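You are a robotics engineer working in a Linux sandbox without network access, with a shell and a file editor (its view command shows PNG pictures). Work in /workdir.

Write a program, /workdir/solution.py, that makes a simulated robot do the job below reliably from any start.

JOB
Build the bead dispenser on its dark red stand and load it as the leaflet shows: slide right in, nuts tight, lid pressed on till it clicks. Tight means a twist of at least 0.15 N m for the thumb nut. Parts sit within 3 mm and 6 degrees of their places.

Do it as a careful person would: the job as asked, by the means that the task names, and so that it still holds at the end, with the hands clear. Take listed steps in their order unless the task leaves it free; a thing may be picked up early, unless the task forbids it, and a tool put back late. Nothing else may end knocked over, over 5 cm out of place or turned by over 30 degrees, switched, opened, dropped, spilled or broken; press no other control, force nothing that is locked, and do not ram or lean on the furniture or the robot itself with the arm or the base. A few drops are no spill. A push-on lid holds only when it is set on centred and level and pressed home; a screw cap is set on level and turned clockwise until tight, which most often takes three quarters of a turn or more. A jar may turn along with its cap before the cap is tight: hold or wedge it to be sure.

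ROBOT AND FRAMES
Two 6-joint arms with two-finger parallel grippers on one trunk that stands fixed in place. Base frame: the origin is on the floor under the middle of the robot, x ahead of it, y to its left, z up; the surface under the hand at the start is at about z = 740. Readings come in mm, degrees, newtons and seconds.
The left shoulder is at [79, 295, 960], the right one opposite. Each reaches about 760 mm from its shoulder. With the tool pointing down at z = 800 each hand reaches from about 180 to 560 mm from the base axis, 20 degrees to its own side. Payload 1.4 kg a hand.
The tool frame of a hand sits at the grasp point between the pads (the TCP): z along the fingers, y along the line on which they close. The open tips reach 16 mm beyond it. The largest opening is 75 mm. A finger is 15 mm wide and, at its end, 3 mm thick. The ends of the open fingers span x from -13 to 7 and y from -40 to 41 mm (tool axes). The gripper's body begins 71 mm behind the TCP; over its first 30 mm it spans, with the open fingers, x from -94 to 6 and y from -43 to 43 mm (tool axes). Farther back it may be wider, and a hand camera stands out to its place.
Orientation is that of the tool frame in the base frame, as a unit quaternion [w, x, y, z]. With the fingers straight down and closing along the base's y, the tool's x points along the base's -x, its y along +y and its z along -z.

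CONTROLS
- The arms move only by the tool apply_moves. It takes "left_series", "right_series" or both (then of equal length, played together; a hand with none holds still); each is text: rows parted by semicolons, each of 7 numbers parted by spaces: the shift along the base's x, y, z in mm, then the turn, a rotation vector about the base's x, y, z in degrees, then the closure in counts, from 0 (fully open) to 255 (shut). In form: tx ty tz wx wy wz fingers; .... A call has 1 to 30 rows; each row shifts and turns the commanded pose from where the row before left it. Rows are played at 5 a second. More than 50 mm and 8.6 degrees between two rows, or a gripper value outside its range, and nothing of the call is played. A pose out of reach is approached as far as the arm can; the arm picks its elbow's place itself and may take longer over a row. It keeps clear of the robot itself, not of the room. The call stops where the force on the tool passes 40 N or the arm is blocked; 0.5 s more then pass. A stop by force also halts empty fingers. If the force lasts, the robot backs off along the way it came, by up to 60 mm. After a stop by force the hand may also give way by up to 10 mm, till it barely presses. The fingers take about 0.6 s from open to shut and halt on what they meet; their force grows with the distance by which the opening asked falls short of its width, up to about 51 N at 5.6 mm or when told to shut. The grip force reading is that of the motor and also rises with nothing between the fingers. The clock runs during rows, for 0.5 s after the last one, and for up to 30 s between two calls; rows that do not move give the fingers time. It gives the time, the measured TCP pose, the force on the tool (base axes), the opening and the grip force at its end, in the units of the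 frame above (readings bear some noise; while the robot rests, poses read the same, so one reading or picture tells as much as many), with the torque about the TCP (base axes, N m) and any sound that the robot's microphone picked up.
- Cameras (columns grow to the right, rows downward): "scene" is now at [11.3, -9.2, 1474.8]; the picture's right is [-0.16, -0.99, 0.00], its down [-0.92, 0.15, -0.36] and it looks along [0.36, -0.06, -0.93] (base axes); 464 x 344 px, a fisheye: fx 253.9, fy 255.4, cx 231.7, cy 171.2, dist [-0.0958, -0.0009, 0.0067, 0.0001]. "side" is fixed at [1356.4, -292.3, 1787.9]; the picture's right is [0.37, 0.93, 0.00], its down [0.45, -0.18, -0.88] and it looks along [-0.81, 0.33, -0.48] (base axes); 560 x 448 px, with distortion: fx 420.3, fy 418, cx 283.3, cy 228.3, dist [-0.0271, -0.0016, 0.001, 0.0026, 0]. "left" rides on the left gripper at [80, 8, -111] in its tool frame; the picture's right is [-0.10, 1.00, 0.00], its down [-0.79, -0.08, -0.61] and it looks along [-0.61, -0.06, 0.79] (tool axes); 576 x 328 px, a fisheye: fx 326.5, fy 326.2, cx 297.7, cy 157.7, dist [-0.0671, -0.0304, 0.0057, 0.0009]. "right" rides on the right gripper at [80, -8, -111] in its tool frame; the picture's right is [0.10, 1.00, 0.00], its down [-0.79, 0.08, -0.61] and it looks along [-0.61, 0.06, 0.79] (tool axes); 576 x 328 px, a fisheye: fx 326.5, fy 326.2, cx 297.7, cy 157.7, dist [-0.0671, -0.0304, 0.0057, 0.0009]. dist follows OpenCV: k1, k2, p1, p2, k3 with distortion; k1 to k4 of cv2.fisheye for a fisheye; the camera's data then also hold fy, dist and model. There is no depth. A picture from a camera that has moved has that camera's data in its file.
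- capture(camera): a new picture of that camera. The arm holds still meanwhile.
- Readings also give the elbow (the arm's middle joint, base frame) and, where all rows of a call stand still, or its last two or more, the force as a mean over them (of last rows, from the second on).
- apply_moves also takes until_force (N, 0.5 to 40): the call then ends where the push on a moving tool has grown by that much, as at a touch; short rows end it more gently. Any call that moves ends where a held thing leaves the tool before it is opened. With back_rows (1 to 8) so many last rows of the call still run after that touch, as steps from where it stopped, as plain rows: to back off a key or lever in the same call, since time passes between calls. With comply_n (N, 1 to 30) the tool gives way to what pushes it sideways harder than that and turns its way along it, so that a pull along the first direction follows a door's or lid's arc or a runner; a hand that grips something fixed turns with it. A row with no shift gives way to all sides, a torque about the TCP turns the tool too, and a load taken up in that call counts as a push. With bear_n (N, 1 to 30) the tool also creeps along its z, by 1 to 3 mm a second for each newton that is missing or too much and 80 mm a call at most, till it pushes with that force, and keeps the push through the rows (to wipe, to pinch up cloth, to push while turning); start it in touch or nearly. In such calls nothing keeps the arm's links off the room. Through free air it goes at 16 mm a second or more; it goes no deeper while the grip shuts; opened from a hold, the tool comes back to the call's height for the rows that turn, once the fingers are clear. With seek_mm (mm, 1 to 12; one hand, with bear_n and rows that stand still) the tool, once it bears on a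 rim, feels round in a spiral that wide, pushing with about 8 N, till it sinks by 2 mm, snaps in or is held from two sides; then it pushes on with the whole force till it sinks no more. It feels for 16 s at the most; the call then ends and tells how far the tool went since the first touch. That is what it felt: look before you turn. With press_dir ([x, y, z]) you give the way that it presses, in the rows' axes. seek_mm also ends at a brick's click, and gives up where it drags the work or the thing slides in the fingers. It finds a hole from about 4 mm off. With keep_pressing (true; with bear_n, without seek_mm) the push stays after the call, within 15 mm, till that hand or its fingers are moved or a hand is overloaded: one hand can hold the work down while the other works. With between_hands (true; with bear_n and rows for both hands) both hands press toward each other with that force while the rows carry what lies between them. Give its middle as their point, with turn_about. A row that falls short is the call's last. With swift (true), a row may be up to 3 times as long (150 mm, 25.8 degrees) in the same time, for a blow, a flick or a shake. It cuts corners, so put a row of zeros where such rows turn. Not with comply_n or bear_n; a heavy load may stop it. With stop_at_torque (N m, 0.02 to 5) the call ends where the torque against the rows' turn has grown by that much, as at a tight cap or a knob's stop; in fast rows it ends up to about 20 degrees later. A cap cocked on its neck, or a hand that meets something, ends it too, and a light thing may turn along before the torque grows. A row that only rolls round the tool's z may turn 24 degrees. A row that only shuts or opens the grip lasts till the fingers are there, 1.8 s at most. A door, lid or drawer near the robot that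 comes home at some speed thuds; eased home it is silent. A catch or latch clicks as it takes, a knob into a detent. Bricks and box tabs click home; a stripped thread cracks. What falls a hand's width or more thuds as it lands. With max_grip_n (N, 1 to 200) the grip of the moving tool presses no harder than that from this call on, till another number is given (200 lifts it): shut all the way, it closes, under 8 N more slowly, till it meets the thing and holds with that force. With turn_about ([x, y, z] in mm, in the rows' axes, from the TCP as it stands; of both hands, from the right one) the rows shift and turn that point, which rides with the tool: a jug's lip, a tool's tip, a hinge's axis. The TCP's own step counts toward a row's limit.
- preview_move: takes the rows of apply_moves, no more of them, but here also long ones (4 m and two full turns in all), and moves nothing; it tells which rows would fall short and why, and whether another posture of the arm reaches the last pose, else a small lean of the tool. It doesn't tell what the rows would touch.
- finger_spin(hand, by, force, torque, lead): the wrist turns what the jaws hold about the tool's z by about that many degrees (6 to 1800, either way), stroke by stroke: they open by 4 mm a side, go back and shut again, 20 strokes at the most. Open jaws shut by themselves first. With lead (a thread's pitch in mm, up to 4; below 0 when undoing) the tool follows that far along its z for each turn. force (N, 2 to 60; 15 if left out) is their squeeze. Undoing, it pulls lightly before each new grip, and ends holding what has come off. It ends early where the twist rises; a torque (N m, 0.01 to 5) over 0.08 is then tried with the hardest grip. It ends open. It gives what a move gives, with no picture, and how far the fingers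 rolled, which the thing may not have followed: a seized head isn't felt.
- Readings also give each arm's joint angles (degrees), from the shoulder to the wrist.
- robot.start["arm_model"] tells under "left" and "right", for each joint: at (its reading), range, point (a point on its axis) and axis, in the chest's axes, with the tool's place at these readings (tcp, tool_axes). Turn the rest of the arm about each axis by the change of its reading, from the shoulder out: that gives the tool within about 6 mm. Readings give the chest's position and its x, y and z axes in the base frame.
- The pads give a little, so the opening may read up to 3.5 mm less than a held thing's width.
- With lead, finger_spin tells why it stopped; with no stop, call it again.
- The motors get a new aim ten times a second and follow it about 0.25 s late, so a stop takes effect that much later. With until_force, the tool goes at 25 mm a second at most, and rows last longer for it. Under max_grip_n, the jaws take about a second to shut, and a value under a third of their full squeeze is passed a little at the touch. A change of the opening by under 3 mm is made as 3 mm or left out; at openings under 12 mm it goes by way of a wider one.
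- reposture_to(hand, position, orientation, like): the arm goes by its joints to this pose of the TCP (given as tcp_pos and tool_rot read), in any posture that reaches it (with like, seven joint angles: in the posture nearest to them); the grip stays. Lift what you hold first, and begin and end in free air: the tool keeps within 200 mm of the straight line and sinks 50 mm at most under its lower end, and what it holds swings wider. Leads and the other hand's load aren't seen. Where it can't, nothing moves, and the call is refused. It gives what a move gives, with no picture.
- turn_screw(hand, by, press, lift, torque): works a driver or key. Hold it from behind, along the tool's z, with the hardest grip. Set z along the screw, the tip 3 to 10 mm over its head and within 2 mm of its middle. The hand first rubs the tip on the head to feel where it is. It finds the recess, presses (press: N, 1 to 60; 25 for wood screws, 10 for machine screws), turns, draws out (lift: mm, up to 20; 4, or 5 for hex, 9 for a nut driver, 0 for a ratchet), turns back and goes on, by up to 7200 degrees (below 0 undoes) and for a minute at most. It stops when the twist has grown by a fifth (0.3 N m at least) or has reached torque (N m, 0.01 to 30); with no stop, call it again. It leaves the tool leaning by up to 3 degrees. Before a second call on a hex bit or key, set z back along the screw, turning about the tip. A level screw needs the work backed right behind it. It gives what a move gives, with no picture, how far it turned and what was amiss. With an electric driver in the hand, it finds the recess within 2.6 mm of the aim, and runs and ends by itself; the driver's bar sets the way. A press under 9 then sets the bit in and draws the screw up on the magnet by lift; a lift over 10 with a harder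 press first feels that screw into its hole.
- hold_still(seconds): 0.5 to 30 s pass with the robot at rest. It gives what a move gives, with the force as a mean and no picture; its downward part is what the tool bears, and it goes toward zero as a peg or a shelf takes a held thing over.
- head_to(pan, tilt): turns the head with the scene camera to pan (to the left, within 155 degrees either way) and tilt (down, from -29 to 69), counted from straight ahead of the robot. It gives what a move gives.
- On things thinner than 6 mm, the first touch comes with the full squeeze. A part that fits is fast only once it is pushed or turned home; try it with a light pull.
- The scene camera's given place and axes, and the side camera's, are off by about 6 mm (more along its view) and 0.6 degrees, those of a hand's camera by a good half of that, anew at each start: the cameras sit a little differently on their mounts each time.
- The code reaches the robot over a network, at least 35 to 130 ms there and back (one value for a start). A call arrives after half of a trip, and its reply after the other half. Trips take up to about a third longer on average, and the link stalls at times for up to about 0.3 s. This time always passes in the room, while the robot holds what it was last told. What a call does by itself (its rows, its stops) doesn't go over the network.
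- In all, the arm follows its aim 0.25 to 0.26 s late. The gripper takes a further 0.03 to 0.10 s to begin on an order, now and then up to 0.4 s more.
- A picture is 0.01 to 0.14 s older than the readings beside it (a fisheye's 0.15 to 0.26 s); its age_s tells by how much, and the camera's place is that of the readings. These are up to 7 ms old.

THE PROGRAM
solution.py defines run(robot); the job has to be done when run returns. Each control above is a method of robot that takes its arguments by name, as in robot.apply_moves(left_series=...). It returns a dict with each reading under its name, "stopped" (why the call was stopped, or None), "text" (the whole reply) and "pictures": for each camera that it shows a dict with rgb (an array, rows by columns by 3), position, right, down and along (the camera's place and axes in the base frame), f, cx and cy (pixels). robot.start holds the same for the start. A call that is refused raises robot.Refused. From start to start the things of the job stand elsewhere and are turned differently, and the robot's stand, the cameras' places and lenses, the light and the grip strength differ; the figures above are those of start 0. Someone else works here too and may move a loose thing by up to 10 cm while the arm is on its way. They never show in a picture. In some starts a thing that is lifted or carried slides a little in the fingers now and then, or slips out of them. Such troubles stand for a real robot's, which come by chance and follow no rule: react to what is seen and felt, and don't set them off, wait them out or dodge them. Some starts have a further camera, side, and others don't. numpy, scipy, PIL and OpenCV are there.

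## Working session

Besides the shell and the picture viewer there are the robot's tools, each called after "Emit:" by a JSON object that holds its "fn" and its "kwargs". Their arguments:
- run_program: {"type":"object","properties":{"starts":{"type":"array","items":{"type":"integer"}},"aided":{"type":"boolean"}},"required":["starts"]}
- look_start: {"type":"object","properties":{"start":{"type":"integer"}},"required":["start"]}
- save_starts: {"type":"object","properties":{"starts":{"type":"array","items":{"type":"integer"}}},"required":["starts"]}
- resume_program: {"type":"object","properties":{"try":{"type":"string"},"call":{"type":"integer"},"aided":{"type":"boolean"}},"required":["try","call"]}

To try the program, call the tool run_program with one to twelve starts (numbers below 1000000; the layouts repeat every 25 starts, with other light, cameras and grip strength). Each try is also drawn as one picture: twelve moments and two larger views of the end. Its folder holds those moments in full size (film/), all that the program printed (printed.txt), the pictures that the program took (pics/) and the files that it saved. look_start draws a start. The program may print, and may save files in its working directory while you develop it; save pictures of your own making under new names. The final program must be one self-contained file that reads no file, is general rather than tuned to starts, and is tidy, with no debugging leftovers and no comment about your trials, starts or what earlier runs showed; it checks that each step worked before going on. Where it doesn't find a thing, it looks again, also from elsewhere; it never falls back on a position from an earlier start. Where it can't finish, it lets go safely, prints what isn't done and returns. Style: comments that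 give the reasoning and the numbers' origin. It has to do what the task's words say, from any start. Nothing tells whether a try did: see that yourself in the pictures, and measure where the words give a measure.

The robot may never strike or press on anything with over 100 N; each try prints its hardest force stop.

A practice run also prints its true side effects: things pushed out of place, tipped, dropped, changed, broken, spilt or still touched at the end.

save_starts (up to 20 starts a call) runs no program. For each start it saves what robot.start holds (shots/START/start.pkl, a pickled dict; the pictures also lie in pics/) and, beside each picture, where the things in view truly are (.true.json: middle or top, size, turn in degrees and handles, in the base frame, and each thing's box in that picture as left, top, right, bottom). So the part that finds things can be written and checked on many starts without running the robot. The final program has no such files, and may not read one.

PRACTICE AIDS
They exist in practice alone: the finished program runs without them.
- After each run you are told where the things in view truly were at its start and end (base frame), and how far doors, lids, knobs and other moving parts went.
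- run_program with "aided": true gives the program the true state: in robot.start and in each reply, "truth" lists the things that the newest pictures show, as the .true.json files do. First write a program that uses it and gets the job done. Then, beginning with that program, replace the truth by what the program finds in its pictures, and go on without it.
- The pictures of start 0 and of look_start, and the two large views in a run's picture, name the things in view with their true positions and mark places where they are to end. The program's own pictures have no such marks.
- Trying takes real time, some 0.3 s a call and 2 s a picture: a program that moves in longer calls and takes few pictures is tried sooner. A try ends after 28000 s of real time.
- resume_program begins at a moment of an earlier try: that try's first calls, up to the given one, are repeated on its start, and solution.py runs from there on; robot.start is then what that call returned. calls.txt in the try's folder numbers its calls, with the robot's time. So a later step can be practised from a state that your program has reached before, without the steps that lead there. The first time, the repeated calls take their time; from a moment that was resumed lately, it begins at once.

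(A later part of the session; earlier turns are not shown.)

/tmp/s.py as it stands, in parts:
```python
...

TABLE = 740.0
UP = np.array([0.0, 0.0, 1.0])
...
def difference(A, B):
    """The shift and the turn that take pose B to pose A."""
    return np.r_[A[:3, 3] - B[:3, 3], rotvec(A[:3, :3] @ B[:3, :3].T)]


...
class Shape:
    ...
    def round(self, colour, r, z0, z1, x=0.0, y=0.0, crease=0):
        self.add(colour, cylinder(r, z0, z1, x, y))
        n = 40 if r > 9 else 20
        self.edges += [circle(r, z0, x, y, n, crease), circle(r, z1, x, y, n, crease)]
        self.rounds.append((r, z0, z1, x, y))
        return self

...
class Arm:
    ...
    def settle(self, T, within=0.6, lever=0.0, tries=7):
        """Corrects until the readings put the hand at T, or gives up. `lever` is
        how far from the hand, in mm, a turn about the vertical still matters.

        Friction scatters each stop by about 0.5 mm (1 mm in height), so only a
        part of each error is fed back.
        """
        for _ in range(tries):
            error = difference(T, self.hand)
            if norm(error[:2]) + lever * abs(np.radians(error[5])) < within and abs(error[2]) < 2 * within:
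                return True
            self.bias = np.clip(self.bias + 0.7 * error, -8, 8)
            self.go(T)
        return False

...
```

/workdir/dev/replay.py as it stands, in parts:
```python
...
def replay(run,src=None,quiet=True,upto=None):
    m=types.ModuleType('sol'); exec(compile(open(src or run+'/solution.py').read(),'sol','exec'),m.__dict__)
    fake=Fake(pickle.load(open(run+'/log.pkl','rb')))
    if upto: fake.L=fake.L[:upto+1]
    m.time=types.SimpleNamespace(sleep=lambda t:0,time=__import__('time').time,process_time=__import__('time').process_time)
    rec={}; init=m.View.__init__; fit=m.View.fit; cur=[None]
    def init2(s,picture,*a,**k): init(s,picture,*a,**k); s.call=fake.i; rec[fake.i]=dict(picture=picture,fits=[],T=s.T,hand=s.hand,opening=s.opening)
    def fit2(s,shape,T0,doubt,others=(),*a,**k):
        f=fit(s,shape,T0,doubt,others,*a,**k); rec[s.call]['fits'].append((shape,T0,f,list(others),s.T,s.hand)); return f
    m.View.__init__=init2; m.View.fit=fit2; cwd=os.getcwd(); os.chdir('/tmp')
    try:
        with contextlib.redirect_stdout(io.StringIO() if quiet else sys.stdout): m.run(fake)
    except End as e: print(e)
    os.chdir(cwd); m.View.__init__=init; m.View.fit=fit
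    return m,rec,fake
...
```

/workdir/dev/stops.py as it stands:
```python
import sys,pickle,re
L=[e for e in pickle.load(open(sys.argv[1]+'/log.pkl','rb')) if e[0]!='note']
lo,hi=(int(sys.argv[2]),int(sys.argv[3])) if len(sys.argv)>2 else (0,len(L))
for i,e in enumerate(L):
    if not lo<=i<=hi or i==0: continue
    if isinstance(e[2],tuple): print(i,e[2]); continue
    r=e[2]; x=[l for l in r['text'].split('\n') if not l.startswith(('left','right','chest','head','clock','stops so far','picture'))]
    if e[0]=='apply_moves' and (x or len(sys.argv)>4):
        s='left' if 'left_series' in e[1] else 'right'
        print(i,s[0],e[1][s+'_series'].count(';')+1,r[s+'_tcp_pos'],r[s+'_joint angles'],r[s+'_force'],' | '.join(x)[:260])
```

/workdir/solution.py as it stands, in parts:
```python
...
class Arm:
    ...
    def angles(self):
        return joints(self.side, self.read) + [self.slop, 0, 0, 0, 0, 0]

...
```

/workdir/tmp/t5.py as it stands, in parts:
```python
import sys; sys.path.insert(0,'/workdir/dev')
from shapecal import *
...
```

```bash
cd /workdir && for s in 14 17 12; do echo == $s; sed -E 's/array//; s/ +/ /g' runs/011_start$s/out.txt | awk '/^[A-Z]+ /&&!/^LAG/{printf "\n%s %s %s:",$1,$3,$4; n=0} /dz/{match($0,/dz [-0-9.]+/); printf " %s sc %s",substr($0,RSTART,RLENGTH),$2} /WIDE/{printf " W"} /MOVED/{printf " MOVED"} /^ line/{match($0,/TRUE.*/); t=substr($0,RSTART,RLENGTH); a=$2"/"$3} /^ z|^ open/{if(t){printf " anch %s %s",a,t; t=""}} /^ seek/{match($0,/went.*/); printf " | %s %s %s %s %s",$2,$3,$4,$5,substr($0,RSTART+22,60)} /heard/{match($0,/heard.*/); printf " %s",substr($0,RSTART,20)} /^ turn/{n=$2} /^ turn.*stopped/{printf " T%s",n}'; echo; done; sed -n '/^SLIDE/,/^COVER/p' runs/011_start12/out.txt | cut -c1-220; grep -A16 "^TUBE" runs/011_start17/out.txt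 | grep -v settle| cut -c1-220
```

```text
== 14

SLIDE left 25: dz -1.0 sc 0.95 anch 0.69/18 TRUE (([ 0.88, -1.02, 2.08]), 1)
COVER left 15: dz -0.7 sc 0.68 anch 0.89/48 TRUE (([-0.39, -0.64, 0.17]), 0)
NUT left 25: dz -0.8 sc 0.92 anch 0.79/126 TRUE (([ 0. , -0.43, 0.25]), 2) | [-1.1 -1.5 1.3 0.4 ouch: [0.8, -0.5, -2.5] T0 T18
NUT left 0: dz 1.0 sc 0.9 W anch 0.61/203 TRUE (([-0.68, -0.02, 0.49]), 4) | [-0.7 -3.6 9.3 -0.3 ouch: [0.8, -0.6, -0.1]
CUP left 45: dz 0.6 sc 0.59 anch 0.93/128 TRUE (([0.71, 1.14, 0.89]), 2)
TUBE left 40: dz 0.0 sc 0.19 W anch 0.64/47 TRUE (([ 0.66, -1.1 , -0.88]), 1) | [ -1.5 -10. -2.1 ouch: [0.9, -4.5, 0.3] W
BEAD left 35: dz 0.4 sc 0.5 anch 0.67/130 TRUE (([ 4.09, 0.92, -1.26]), 4)
BEAD right 45: dz 0.7 sc 0.88 anch 0.5/109 TRUE (([ 0.4 , 4.34, -0.15]), 79)
BEAD left 45: dz 3.4 sc 0.74 anch 0.49/120 TRUE (([ 1.28, 0.53, -1.37]), 10)
LID right 45: dz -1.0 sc 0.88 anch 0.36/78 TRUE (([ 1.77, -0.45, 2.33]), 1) | [12. 6.5 -0.5 5. ouch: [5.8, 3.9, -2.4] heard: snap stopped in row 3 (right h heard: snap stopped  W
== 17

SLIDE right 0: dz 2.0 sc 0.83 anch 0.98/83 TRUE (([0.9 , 0.25, 0.53]), 1)
COVER right 25: dz 1.6 sc 0.7 anch 0.32/45 TRUE (([ 0.64, -1.05, -0.03]), 1)
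NUT right 0: dz -0.1 sc 0.93 anch 0.84/99 TRUE (([ 1.03, -0.29, -1.22]), 2) | [-0.2 -1.1 8.3 3.2 ouch: [0.7, -0.8, 0.3] T0
NUT right 0: dz -0.8 sc 0.9 anch 0.85/128 TRUE (([ 0.83, -0.28, 0.1 ]), 1) | [-1.8 -0. 9. 0.9 ouch: [-0.6, -1.6, 0.4] T18 T19
CUP right 0: dz 0.6 sc 0.57 anch 0.62/133 TRUE (([ 0.81, -0.35, 1. ]), 1)
TUBE right 0: dz 0.3 sc 0.59 anch 0.81/125 TRUE (([ 1.19, -0.35, 0.32]), 0) | [ 1.6 -1.4 12.9 ouch: [-0.3, -5.0, -0.3]
BEAD right 0: dz -2.5 sc 0.97 anch 0.68/198 TRUE (([ 3.83, 0.18, -3.19]), 1) heard: thud
BEAD right 0: dz -0.8 sc 0.85 anch 0.64/207 TRUE (([ 2.37, 0.43, -2.91]), 1) heard: thud, thud
BEAD right 0: dz -3.0 sc 1.0 anch 0.66/202 TRUE (([ 4.03, 0.42, -3.93]), 14)
LID right 0: dz 0.8 sc 0.75 anch 0.64/171 TRUE (([ 1.29, -0.89, 0.93]), 2) | [ -1.4 1. -67.2 ouch: [-2.1, 1.1, -6.0]
== 12

SLIDE left 0: dz -0.8 sc 0.94 W W anch 0.94/97 TRUE (([171.68, 43.81, 84.57]), 0)
COVER left 0: dz 0.8 sc 0.69 anch 0.97/26 TRUE (([ 0.91, -0.44, 0.36]), 0)
NUT left 20: dz 0.4 sc 0.88 anch 0.51/133 TRUE (([0.57, 0.72, 2.18]), 2) | [ 0. -1.3 3. ouch: [0.7, -0.3, -2.5] T18 T19
NUT left 0: dz 0.1 sc 0.4 anch 0.97/120 TRUE (([1.84, 0.8 , 0.14]), 3) | [ 2. 0.2 0.5 ouch: [0.4, -0.8, -4.1] T18 T19
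CUP right 25: dz -1.8 sc 0.79 anch 0.93/72 TRUE (([0.69, 0.92, 0.78]), 0)
TUBE left 45: dz 2.3 sc 0.54 anch 0.43/33 TRUE (([ 3.63, -0.59, 1.27]), 1) | [-1.8 -4.7 -0.6 -1.9 ouch: [-3.3, -1.9, 0.2]
BEAD left 20: dz -0.4 sc 0.92 anch 0.48/207 TRUE (([ 2.43, 4.44, -1.44]), 0) heard: thud
BEAD left 25: dz 1.0 sc 1.0 anch 0.57/182 TRUE (([ 4.4 , 2.42, -1.5 ]), 1)
BEAD right 45: dz 0.0 sc 0.08 anch 0.59/132 TRUE (([-0.54, 2.09, 0.34]), 113)
LID left 30: dz 2.2 sc 0.89 anch 0.53/152 TRUE (([ 0.71, 1.79, -0.96]), 0) | [ 0.4 -1.7 -1.3 ouch: [-2.2, 1.0, -5.8] heard: snap stopped in row 3 (left h heard: snap stopped 
SLIDE 2.1576906989713875 left 0 175
  refit slide 0.96 96 [ 6.17 11.7  -0.53 -0.   -0.19  0.18]
  refit slide 0.95 102 [-0.31  0.34 -0.25  0.01  0.04 -0.06]
  refit 0.95 87 [ 0.21 -0.13 -0.27  0.08  0.01 -0.01]
  refit 0.94 66 [-0.05  0.06 -0.28  0.08  0.01 -0.02] dz -0.8 [-0.04  0.24 -0.52]
  closed lag [-0.5 -0.2 -0.5  0.1 -0.  -0.2] F [-1.5, -0.6, 1.8] Tq [0.05, -0.05, 0.01] op 14.5 59.0 
  inhand 0.89 35 [-0.18  0.04  0.18  0.27  0.52  0.01] op 14.5
  sight 0.88 111 [-19.15 127.38  31.61] local [-0.08 -1.89  0.27  0.21 -0.18 -0.16]
   WIDE 0.22059352638621302 0.36080621111960637 [-0.09 10.23  7.84  1.68  0.61 -0.44]
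  line 0.95 99 [ 0.06 -0.55  0.18] held 0.22 28 [-0.56 -0.05 -0.09 -0.02  0.34 -0.03] err [ 0.36  1.49  0.72 -0.01  0.13 -0.02] TRUE (array([172.01,  44.4 ,  86.22]), 0)
  settle True
   WIDE 0.20342342352744808 0.33061911799013616 [ 0.28 10.53  8.3   1.91  0.33 -0.53]
  line 0.94 97 [ 0.06 -0.77  0.66] held 0.2 28 [-0.23 -0.54 -0.5  -0.23  0.21  0.08] err [-0.18  1.79 -0.93 -0.09 -0.04 -0.05] TRUE (array([171.68,  43.81,  84.57]), 0)
  settle False
  z 17 [-0.3  0.1 18.1 -0.  -0.2  0.1]  down lag [-0.  -0.3 -1.4  0.   0.1 -0.2] F [6.1, -2.7, 0.4] Tq [-0.01, 0.04, 0.01] op 4.0 0.0 
  z 1 [-0.5 -0.1  3.7 -0.1 -0.3  0.1]  down lag [ 0.3 -0.1 -3.1  0.1  0.2 -0.2] F [-0.4, -0.5, 2.0] Tq [0.02, 0.04, 0.01] op 4.0 0.1 
  z 0 [-2.7 -2.6 -1.5  0.1  0.1  0.1]  down lag [ 1.6  1.3  1.3 -0.2 -0.2 -0.3] F [5.7, -3.9, -0.4] Tq [-0.01, 0.03, 0.01] op 4.0 0.1 
  z 0 [-1.8 -1.2 -1.   0.  -0.1  0.1]  down lag [ 1.1  0.4  0.8 -0.1  0.1 -0.3] F [-2.5, 1.2, -0.7] Tq [0.02, 0.01, 0.01] op 4.0 0.0 
  open lag [-0.4  0.8 -1.  -0.1  0.2 -0.3] F [-5.1, 2.0, -0.2] Tq [-0.03, -0.03, -0.02] op 24.0 0.1 
  after 0.2 79 [14.81 -2.66 59.94] [0.6  1.29 0.01] (array([166.73,  41.15,  59.44]), 0)
COVER 0.25 left 0 0
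TUBE 0.0 right 0 25
  refit tube 0.58 122 [11.32 -3.98  0.35 -0.31  0.2   0.  ]
  refit tube 0.6 125 [ 0.23  0.59  0.14 -0.32  0.16  0.  ]
  refit 0.59 126 [-0.28 -0.31  0.04 -0.07  0.03  0.  ]
  refit 0.59 127 [-0.07  0.13  0.11 -0.05  0.02  0.  ] dz 0.3 [ 1.86 -0.49 -0.16]
  closed lag [-0.3  1.3 -0.4  0.2  0.2 -1.5] F [-0.2, -0.4, 2.0] Tq [0.0, 0.04, 0.0] op 38.6 51.8 
  inhand 0.52 100 [-1.94 -0.75  0.78  0.11  0.86 -0.  ] op 38.6
  sight 0.88 135 [ 0.5  -0.32 36.83] local [-1.05  0.3  -1.6   0.04  0.07 -0.23]
  line 0.83 124 [ 0.01  0.86 -0.86] held 0.7 101 [-0.01  0.22 -0.01  0.18 -0.01 -0.  ] err [ 1.49  0.36  1.54  0.22 -0.18  0.11] TRUE (array([ 1.31, -0.58, -0.76]), 1)
  line 0.82 125 [-0.05 -0.34 -0.09] held 0.69 101 [ 0.01 -0.14 -0.01 -0.1  -0.01 -0.  ] err [ 1.57  1.07 -0.48 -0.08 -0.05 -0.16] TRUE (array([ 1.24, -0.39,  0.22]), 0)
  line 0.81 125 [-0.11 -0.12 -0.01] held 0.7 101 [ 0.01 -0.01 -0.01  0.   -0.01 -0.  ] err [ 1.66  1.1  -0.38 -0.05 -0.1  -0.12] TRUE (array([ 1.19, -0.35,  0.32]), 0)
  z 14 [-0.1  1.  15.2 -0.   0.1 -0.2]  down lag [ 1.1  0.3 -1.2 -0.3  0.2 -1.2] F [-2.2, 0.3, -0.3] Tq [0.04, 0.09, -0.02] op 38.6 52.2 
  seek [ 1.6 -1.4 12.9  3.2 -1.8  0.3]   lag [0. 0. 0. 0. 0. 0.] F [2.5, 0.9, 7.5] Tq [0.19, -0.07, 0.0] op 38.6 51.6  the right tool went since the first touch: [-0.3, -5.0, -0.3]
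  seated 0.69 [ 4.2  2.2 13.8  3.6 -2.   0.3] TRUE (array([ 0.75, -0.6 , -0.56]), 5)
```

```bash
cd /workdir && cat > tmp/t6.py <<'E'
import sys; sys.path.insert(0,'/workdir/dev')
from replay import *
src=open(sys.argv[1]+'/solution.py').read().replace("""            error = difference(T, self.hand)
""","""            error = difference(T, self.hand); LOG.append((_,self.held.kind if self.held else None,error,self.bias.copy(),self.angles()))
""").replace("TABLE = 740.0","TABLE = 740.0; LOG=[]")
open('/workdir/tmp/s.py','w').write(src)
m,rec,f=replay(sys.argv[1],'/workdir/tmp/s.py')
import collections
pickle.dump(m.LOG,open('/workdir/tmp/settle_'+sys.argv[1][-2:]+'.pkl','wb'))
for k,h,e,b,q in m.LOG:
    if h==sys.argv[2]: print(k,e.round(1),b.round(1),q.round(0) if k==0 else '')
E
python3 tmp/t6.py runs/011_start17 tube; python3 dev/stops.py runs/011_start12 20 45 | cut -c1-300
```

```text
0 [ 0.7  1.  -0.8  0.   0.1 -1.1] [0. 0. 0. 0. 0. 0.] [-18.  18.  95.  66.  92.  99.]
1 [ 0.4  0.8 -0.5  0.   0.1 -0.8] [ 0.4  0.6 -0.5  0.   0.1 -0.7] 
2 [ 0.2  0.8  0.1  0.   0.1 -0.1] [ 0.7  1.  -0.8  0.   0.2 -1.1] 
3 [ 0.2  0.8  0.3  0.   0.1 -0.1] [ 0.8  1.5 -0.8  0.1  0.2 -1.2] 
4 [-0.  -0.4  0.3  0.1  0.1 -0. ] [ 0.9  2.  -0.6  0.1  0.3 -1.3] 
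0 [-0.3  0.8 -0.9 -0.1  0.2 -0.1] [ 0.9  2.  -0.6  0.1  0.3 -1.3] [-18.  18.  95.  65.  92. 100.]
1 [ 0.5  0.2  0.9 -0.3 -0.1  0. ] [ 0.7  2.5 -1.2  0.   0.4 -1.4] 
2 [ 0.4 -1.   1.1 -0.3 -0.1  0. ] [ 1.   2.6 -0.7 -0.1  0.3 -1.4] 
3 [-0.1 -0.2  0.5  0.1 -0.   0.3] [ 1.3  2.   0.  -0.3  0.3 -1.4] 
0 [-0.1 -0.3  0.3  0.1  0.1  0.3] [ 1.3  2.   0.  -0.3  0.3 -1.4] [-18.  18.  95.  65.  92. 101.]
0 [-0.2 -0.3  0.3  0.1  0.1  0.2] [ 1.3  2.   0.  -0.3  0.3 -1.4] [-18.  18.  95.  65.  92. 101.]
33 l 14 [483.9, 177.7, 908.0] [10.0, 38.5, 0.0, 69.6, 71.3, 89.1, 90.4] [0.2, -0.6, 0.2] heard: thud | stopped in row 10 (left hand): the held thing left the tool; the commanded pose is now the measured one
```

```bash
cd /workdir && ls -la . src dev && wc -l src/*.py dev/*.py
```

```text
.:
total 112
drwxr-xr-x 10 agent agent  4096 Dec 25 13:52 .
drwxr-xr-x 22 root  root   4096 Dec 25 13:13 ..
drwxr-xr-x  2 agent agent  4096 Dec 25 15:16 __pycache__
-rwxr-xr-x  1 agent agent   209 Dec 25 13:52 build.sh
drwxr-xr-x  2 agent agent  4096 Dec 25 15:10 dev
drwxr-xr-x  2 agent agent  4096 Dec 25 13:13 pics
drwxr-xr-x 26 agent agent  4096 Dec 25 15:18 runs
drwxr-xr-x 22 agent agent  4096 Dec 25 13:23 shots
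-rw-r--r--  1 agent agent 64444 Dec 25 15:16 solution.py
drwxr-xr-x  2 agent agent  4096 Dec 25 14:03 src
drwxr-xr-x  3 agent agent  4096 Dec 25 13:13 start0
drwxr-xr-x  2 agent agent  4096 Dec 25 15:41 tmp

dev:
total 92
drwxr-xr-x  2 agent agent 4096 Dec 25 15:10 .
drwxr-xr-x 10 agent agent 4096 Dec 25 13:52 ..
-rw-r--r--  1 agent agent 6162 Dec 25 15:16 common.py
-rw-r--r--  1 agent agent 2501 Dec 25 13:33 e1.py
-rw-r--r--  1 agent agent 2169 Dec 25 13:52 e2.py
-rw-r--r--  1 agent agent  968 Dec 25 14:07 e3.py
-rw-r--r--  1 agent agent  977 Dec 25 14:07 e4.py
-rw-r--r--  1 agent agent 2669 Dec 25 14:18 e5.py
-rw-r--r--  1 agent agent 4050 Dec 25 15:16 e6.py
-rw-r--r--  1 agent agent  937 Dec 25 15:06 harvest.py
-rw-r--r--  1 agent agent  515 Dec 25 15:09 hv.py
-rw-r--r--  1 agent agent 4427 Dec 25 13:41 lib0.py
-rw-r--r--  1 agent agent  947 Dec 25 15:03 pics.py
-rw-r--r--  1 agent agent 3841 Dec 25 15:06 replay.py
-rw-r--r--  1 agent agent 1643 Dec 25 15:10 shapecal.py
-rw-r--r--  1 agent agent  664 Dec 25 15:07 stops.py
-rw-r--r--  1 agent agent 1772 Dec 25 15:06 tools.py
-rw-r--r--  1 agent agent 5295 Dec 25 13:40 vis0.py
-rw-r--r--  1 agent agent  977 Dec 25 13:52 wrap.py
-rw-r--r--  1 agent agent  412 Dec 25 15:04 zoom.py

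src:
total 76
drwxr-xr-x  2 agent agent  4096 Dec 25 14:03 .
drwxr-xr-x 10 agent agent  4096 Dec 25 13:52 ..
-rw-r--r--  1 agent agent  5632 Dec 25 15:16 a_geom.py
-rw-r--r--  1 agent agent  8769 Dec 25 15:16 b_shapes.py
-rw-r--r--  1 agent agent 12314 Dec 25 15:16 c_vision.py
-rw-r--r--  1 agent agent  7456 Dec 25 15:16 d_arm.py
-rw-r--r--  1 agent agent  5712 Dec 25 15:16 e_plan.py
-rw-r--r--  1 agent agent 10150 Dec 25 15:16 f_cell.py
-rw-r--r--  1 agent agent  3222 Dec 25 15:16 h_handle.py
  163 src/a_geom.py
  214 src/b_shapes.py
  236 src/c_vision.py
  160 src/d_arm.py
  115 src/e_plan.py
  211 src/f_cell.py
   67 src/h_handle.py
   83 dev/common.py
   43 dev/e1.py
   38 dev/e2.py
   17 dev/e3.py
   15 dev/e4.py
   38 dev/e5.py
   59 dev/e6.py
   14 dev/harvest.py
    9 dev/hv.py
   82 dev/lib0.py
   14 dev/pics.py
   63 dev/replay.py
   24 dev/shapecal.py
   10 dev/stops.py
   32 dev/tools.py
   98 dev/vis0.py
   24 dev/wrap.py
    6 dev/zoom.py
 1835 total
```

```bash
cd /workdir && cat src/a_geom.py src/b_shapes.py
```

```text
"""Builds the bead dispenser on its stand and loads it, in the leaflet's order.

Steps: slide, cover, two thumb nuts, catch cup, tube, three beads, lid.

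The arms' readings are off by millimetres and degrees, while the fits have
about half a millimetre of play. So the stand, which is screwed to the table,
serves as a calibration target: every part is found, gripped and lined up by
fitting its outline in the hand cameras' pictures. The stand often lies beyond
the reach of a hand that points straight down, so grips lean; a part is set
down with the lean that it was picked up with and so stays level.

Units are mm and degrees. Poses are 4x4 matrices, in the base frame unless
said otherwise. The sizes of the stand, the parts and the hand were measured
by fitting their outlines in pictures from several sides.
"""
import itertools
import time

import cv2
import numpy as np
from scipy.optimize import least_squares
from scipy.spatial import ConvexHull
from scipy.spatial.transform import Rotation

TABLE = 740.0
UP = np.array([0.0, 0.0, 1.0])


# ------------------------------------------------------------------ geometry

def rot(vector):
    return Rotation.from_rotvec(np.radians(vector)).as_matrix()


def rotvec(R):
    return np.degrees(Rotation.from_matrix(R).as_rotvec())


def pose(p=(0, 0, 0), R=np.eye(3)):
    p, R = np.asarray(p, float), np.asarray(R, float)
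    T = np.zeros(np.broadcast_shapes(p.shape[:-1], R.shape[:-2]) + (4, 4))
    T[..., :3, :3], T[..., :3, 3], T[..., 3, 3] = R, p, 1
    return T


def upright(p, yaw=0.0):
    return pose(p, rot(np.multiply.outer(yaw, UP)))


def inv(T):
    return np.linalg.inv(T)


def apply(T, points):
    return np.asarray(points, float) @ np.swapaxes(T[..., :3, :3], -1, -2) + (
        T[..., None, :3, 3] if T.ndim > 2 else T[:3, 3])


def shifted(T, by):
    return pose(by) @ T


def twist(x, centre):
    """A turn by x[3:] about `centre`, then a shift by x[:3]."""
    R = rot(x[3:])
    return pose(x[:3] + centre - R @ centre, R)


def difference(A, B):
    """The shift and the turn that take pose B to pose A."""
    return np.r_[A[:3, 3] - B[:3, 3], rotvec(A[:3, :3] @ B[:3, :3].T)]


def nudged(T, x):
    return twist(np.asarray(x, float), T[:3, 3]) @ T


def yaw_of(T):
    return np.degrees(np.arctan2(T[1, 0], T[0, 0]))


def tilt_of(T):
    return np.degrees(np.arccos(np.clip(T[2, 2], -1, 1)))


def wrap(angle, period=360.0):
    return (angle + period / 2) % period - period / 2


def norm(v):
    return np.linalg.norm(v, axis=-1)


def ramp(x, zero, one):
    return np.clip((x - zero) / (one - zero), 0, 1)


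# ---------------------------------------------------------------- kinematics
# Link sizes and joint ranges are those of robot.start["arm_model"], turned to
# all-zero readings. The "hand frame" has the tool's axes, but its origin is
# the pinch point, 8 mm beyond the TCP: the parts are only 13 to 20 mm high,
# and so they are held half way between the TCP and the fingertips.

SIDE = {"left": 1, "right": -1}
PINCH = pose([0, 0, 8.0])
JOINT_LOW = np.array([-148.0, -88, 2, -88, 2, -118])
JOINT_HIGH = np.array([173.0, 118, 175, 88, 178, 118])
UPPER_ARM, FOREARM, WRIST_LINK = 264.0, np.hypot(60, 245), 74.0
WRIST_IN_HAND = np.array([-44.0, 0, -174.3])


def shoulder(side):
    return np.array([60.0, 300.0 * SIDE[side], 960.0])


def forward(side, q):
    """The hand frame at joint angles q."""
    s = SIDE[side]
    points = shoulder(side) + [[0, 0, 0], [20, 0, 0], [20, 0, 264], [-40, 0, 509],
                               [-40, 0, 583], [-40, 0, 583]]
    axes = np.array([[0, 0, -s], [0, 1, 0], [0, 1, 0], [0, 1, 0], [-s, 0, 0], [0, 1, 0]])
    T = np.eye(4)
    for point, R in zip(points, rot(axes * np.asarray(q)[:, None])):
        T = T @ pose(point - R @ point, R)
    R = np.array([[1.0, 0, 0], [0, 0, -s], [0, s, 0]])
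    return T @ pose(points[5] - R @ WRIST_IN_HAND, R)


def joints(side, T):
    """Joint angles for one or many hand poses; out of reach the elbow is straight."""
    x, z = T[..., :3, 0], T[..., :3, 2]
    wrist = T[..., :3, 3] + T[..., :3, :3] @ WRIST_IN_HAND - shoulder(side)
    azimuth = np.arctan2(wrist[..., 1], wrist[..., 0])
    out = np.stack([np.cos(azimuth), np.sin(azimuth), 0 * azimuth], -1)
    pitch = np.arctan2((z * out).sum(-1), z[..., 2]) % (2 * np.pi)
    sideways = np.arcsin(np.clip((z * np.cross(UP, out)).sum(-1), -1, 1))
    r = norm(wrist[..., :2]) - 20 - WRIST_LINK * np.sin(pitch)
    h = wrist[..., 2] - WRIST_LINK * np.cos(pitch)
    c = (r * r + h * h - UPPER_ARM ** 2 - FOREARM ** 2) / (2 * UPPER_ARM * FOREARM)
    bend = np.arccos(np.clip(c, -1, 1))
    q2 = np.arctan2(r, h) - np.arctan2(FOREARM * np.sin(bend), UPPER_ARM + FOREARM * np.cos(bend))
    q3 = bend + np.arctan2(60, 245)
    x0 = out * np.cos(pitch)[..., None] - UP * np.sin(pitch)[..., None]
    roll = np.arctan2((x * np.cross(z, x0)).sum(-1), (x * x0).sum(-1))
    s = SIDE[side]
    return np.degrees(np.stack([-s * azimuth, q2, q3, pitch - q2 - q3,
                                np.pi / 2 + s * sideways, -s * roll], -1))


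def hand_at(point, yaw, lean):
    """Hand pose with level jaws, fingers leaning from straight down toward `yaw`."""
    yaw, lean = np.broadcast_arrays(np.asarray(yaw, float), np.asarray(lean, float))
    turn = rot(np.multiply.outer(yaw, UP)) @ rot(np.multiply.outer(lean, [0, -1.0, 0]))
    return pose(point, turn @ np.diag([-1.0, 1, -1]))


def bearing(side, point):
    d = np.asarray(point)[:2] - shoulder(side)[:2]
    return np.degrees(np.arctan2(d[1], d[0]))


def radius(side, point):
    return norm(np.asarray(point)[..., :2] - shoulder(side)[:2])


# -------------------------------------------------------------------- shapes
# A shape is a set of convex solids, each of one colour, and of edges. Edge
# samples are rows of point, tangent and a flag: a crease (1) shows even with
# the same colour on both sides; other edges count only where colours differ.

NOTHING, RED, WOOD, PURPLE, GREEN, DARK, BRASS, WHITE, CLEAR, HAND = range(10)
FACETS = 24


def solid(planes):
    """Pads a convex solid's planes (outward normal, offset) to a common count."""
    planes = np.asarray(planes, float)
    return planes[np.minimum(np.arange(FACETS + 2), len(planes) - 1)]


def box(x0, x1, y0, y1, z0, z1):
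    return solid([[-1, 0, 0, x0], [1, 0, 0, -x1], [0, -1, 0, y0],
                  [0, 1, 0, -y1], [0, 0, -1, z0], [0, 0, 1, -z1]])


def cylinder(r, z0, z1, x=0.0, y=0.0, taper=0.0):
    """An upright cylinder; with `taper` its radius shrinks by that much toward the top."""
    a = np.arange(FACETS) * 2 * np.pi / FACETS
    c, s, k = np.cos(a), np.sin(a), taper / (z1 - z0)
    return solid(np.vstack([np.c_[c, s, k + 0 * a, -0.996 * r - c * x - s * y - k * z0],
                            [[0, 0, -1, z0], [0, 0, 1, -z1]]]))


def hull(points):
    return solid(np.unique(ConvexHull(points).equations.round(5), axis=0))


def line(a, b, n, trim=3.0, crease=0):
    a, b = np.array(a, float), np.array(b, float)
    t = (b - a) / norm(b - a)
    along = np.linspace(trim, norm(b - a) - trim, n)
    return np.c_[a + along[:, None] * t, np.tile([*t, crease], (n, 1))]


def outline(corners, z, trim=3.0, crease=0):
    sides = zip(corners, corners[1:] + corners[:1])
    return np.vstack([line((*a, z), (*b, z), 3 + int(norm(np.subtract(a, b)) / 7), trim, crease)
                      for a, b in sides])


def corners_of(x0, x1, y0, y1):
    return [(x0, y0), (x1, y0), (x1, y1), (x0, y1)]


def circle(r, z, x=0.0, y=0.0, n=36, crease=0):
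    a = np.arange(n) * 2 * np.pi / n
    c, s = np.cos(a), np.sin(a)
    return np.c_[x + r * c, y + r * s, z + 0 * a, -s, c, 0 * a, crease + 0 * a]


class Shape:
    """Solids and edges in a frame of their own, with z = 0 at the underside."""

    def __init__(self):
        self.solids, self.colours, self.edges, self.rounds, self.ball = [], [], [], [], None

    def block(self, colour, x0, x1, y0, y1, z0, z1, trim=3.0):
        self.add(colour, box(x0, x1, y0, y1, z0, z1))
        corners = corners_of(x0, x1, y0, y1)
        self.edges += [outline(corners, z0, trim), outline(corners, z1, trim)]
        if z1 - z0 > 15:
            self.edges += [line((*c, z0), (*c, z1), int((z1 - z0) / 5)) for c in corners]
        return self

    def round(self, colour, r, z0, z1, x=0.0, y=0.0, crease=0):
        self.add(colour, cylinder(r, z0, z1, x, y))
        n = 40 if r > 9 else 20 if r > 5 else 10
        self.edges += [circle(r, z0, x, y, n, crease), circle(r, z1, x, y, n, crease)]
        self.rounds.append((r, z0, z1, x, y))
        return self

    def bevel(self, colour, r, z0, z1, taper, crease=0):
        self.edges.append(circle(r - taper, z1, crease=crease))
        return self.add(colour, cylinder(r, z0, z1, taper=taper))

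    def rim(self, r, z):
        self.edges.append(circle(r, z, n=28, crease=1))
        return self

    def hole(self, r, z, x=0.0, y=0.0):
        self.edges.append(circle(r, z, x, y, 28 if r > 9 else 12))
        return self.add(DARK, cylinder(r, z - 0.1, z + 0.05, x, y))

    def add(self, colour, planes):
        self.solids.append(planes)
        self.colours.append(colour)
        return self

    def joined(self, other, offset):
        """This shape with another one set on it."""
        new = Shape()
        new.solids = self.solids + [s @ pose(-np.array(offset)) for s in other.solids]
        new.colours = self.colours + other.colours
        new.edges = self.edges + [e + [*offset, 0, 0, 0, 0] for e in other.edges]
        x, y, z = offset
        new.rounds = self.rounds + [np.add(r, (0, z, z, x, y)) for r in other.rounds]
        return new

    def seen_from(self, eye):
        """Edge samples and solids; round things' flanks depend on the viewpoint."""
        edges, solids, colours = list(self.edges), list(self.solids), list(self.colours)
        for r, z0, z1, x, y in self.rounds:
            d = eye[:2] - [x, y]
            spread = np.arccos(min(1.0, r / max(norm(d), 1e-6)))
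            for a in np.arctan2(d[1], d[0]) + np.array([spread, -spread]):
                foot = (x + r * np.cos(a), y + r * np.sin(a))
                edges.append(line((*foot, z0), (*foot, z1), 2 + int((z1 - z0) / 4), 1.0))
        if self.ball:
            # A ball looks like a disc that faces the eye.
            r = self.ball
            d = norm(eye - r * UP)
            z = (eye - r * UP) / d
            x = np.cross(z, [0.6, 0.8, 0.0])
            x /= norm(x)
            T = pose(r * UP + z * r * r / d, np.c_[x, np.cross(z, x), z])
            rim = circle(r * np.sqrt(1 - (r / d) ** 2), 0)
            edges.append(np.c_[apply(T, rim[:, :3]), rim[:, 3:6] @ T[:3, :3].T, rim[:, 6]])
            solids.append(cylinder(r, -0.1, 0.1) @ inv(T))
            colours.append(PURPLE)
        return np.vstack(edges), np.array(solids), colours


# The stand's frame: origin on the table under the middle of the block, x along
# the channel toward its open end, y away from the side with the chute.
BOARD_TOP, CHANNEL_FLOOR, BLOCK_TOP, COVER_TOP, STUD_TOP = 4.0, 60.0, 81.7, 87.7, 98.0
STUDS = ((45.0, 28.0), (-45.0, -28.0))
RING = (33.7, -75.7)


def stand_shape():
    s = Shape()
    s.add(WOOD, box(-75, 75, -107.8, 49.8, 0, BOARD_TOP))
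    s.edges.append(outline(corners_of(-75, 75, -107.8, 49.8), BOARD_TOP, 4))
    s.add(RED, box(-59.8, 59.8, -39.8, 39.8, BOARD_TOP, CHANNEL_FLOOR))
    for wall in ((-59.8, 59.8, -39.8, -17.5), (-59.8, 59.8, 17.5, 39.8), (-59.8, -50.3, -20, 20)):
        s.add(RED, box(*wall, CHANNEL_FLOOR, BLOCK_TOP))
    corners = corners_of(-59.8, 59.8, -39.8, 39.8)
    channel = [(59.8, 17.5), (-50.3, 17.5), (-50.3, -17.5), (59.8, -17.5)]
    s.edges += [outline(corners, BOARD_TOP, 4), outline(corners, BLOCK_TOP - 0.2)]
    s.edges += [line((*a, BLOCK_TOP - 0.2), (*b, BLOCK_TOP - 0.2), 10, 4, crease=1)
                for a, b in zip(channel, channel[1:])]
    s.edges += [line((*c, BOARD_TOP), (*c, BLOCK_TOP), 14, 4) for c in corners]
    s.add(PURPLE, box(20.5, 47.5, -53, -30, BOARD_TOP, 30))
    for x, y in STUDS:
        s.round(WHITE, 3, BLOCK_TOP, STUD_TOP, x, y)
    return s.hole(11.6, CHANNEL_FLOOR, 34.0)


def slide_shape():
    s = Shape().block(WOOD, -67.4, 67.4, -16.9, 16.9, 0, 21.4).hole(11.3, 21.4, -17.5)
    return s.round(PURPLE, 7.8, 27.5, 35.8, 56.5).add(PURPLE, cylinder(6.5, 21.4, 37, 56.5))


def cover_shape():
    s = Shape().block(PURPLE, -58, 58, -40, 40, 0, 6, trim=8).round(PURPLE, 17.8, 6, 20.6)
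    return s.hole(14.2, 20.6).rim(17.79, 20.6)


def nut_shape():
    return Shape().round(BRASS, 10.75, 5.45, 13.9).round(BRASS, 6.95, 0, 5.45).hole(3.13, 13.9).rim(10.74, 13.9)


def cup_shape():
    return Shape().round(GREEN, 22, 0, 18.1).rim(19.3, 18.1)


def tube_shape():
    return Shape().round(CLEAR, 13.8, 0, 70.9).round(WHITE, 20, 70.9, 76.2).round(WHITE, 17.4, 76.2, 82).rim(14.9, 82)


def lid_shape():
    return Shape().round(PURPLE, 20.6, 0, 10.6).bevel(PURPLE, 20.6, 10.6, 12.9, 1.5, crease=1)


def bead_shape():
    s = Shape()
    s.ball = 10.0
    return s


def finger_shape(opening):
    """The fingers' outline from the hand camera, in the hand frame."""
    s = Shape()
    for side in (1, -1):
        def at(x, out, z):
            return x, side * (opening / 2 + out), z - PINCH[2, 3]
        s.edges += [line(at(6.6, 2.6, 12.4), at(6.6, 5.4, -3), 10, 0, 1),
                    line(at(6.6, 6.85, -12), at(6.6, 11.6, -24), 6, 0, 1),
                    line(at(-19.85, 0.6, 0), at(-33.8, 0.6, -22), 12, 0, 1),
                    line(at(6.1, 0.6, 13.9), at(6.1, 1.2, 13.9), 4, 0, 1)]
    return s.add(HAND, box(0, 1, 0, 1, -400, -399))


def hand_solids(opening):
    """What the hand hides from its own camera, 1.5 mm larger all round."""
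    solids = [box(-94, 8.5, -70, 70, -110, -62)]
    profile = ((8.5, -1.2, 17), (8.5, 4, 17), (-5, -1.2, 17), (-5, 4, 17), (-21, -1.2, 1),
               (8.5, -1.2, -60), (8.5, 24, -60), (8.5, 22, -40), (-62, -1.2, -60), (-62, 22, -60))
    for side in (1, -1):
        solids.append(hull([(x, side * (opening / 2 + out), z - PINCH[2, 3])
                            for x, out, z in profile]))
    return np.array(solids)


SHAPES = {"slide": slide_shape(), "cover": cover_shape(), "nut": nut_shape(), "cup": cup_shape(),
          "tube": tube_shape(), "bead": bead_shape(), "lid": lid_shape(),
          "rest": Shape().block(WOOD, -75, 75, -25, 25, 0, 12)}
```

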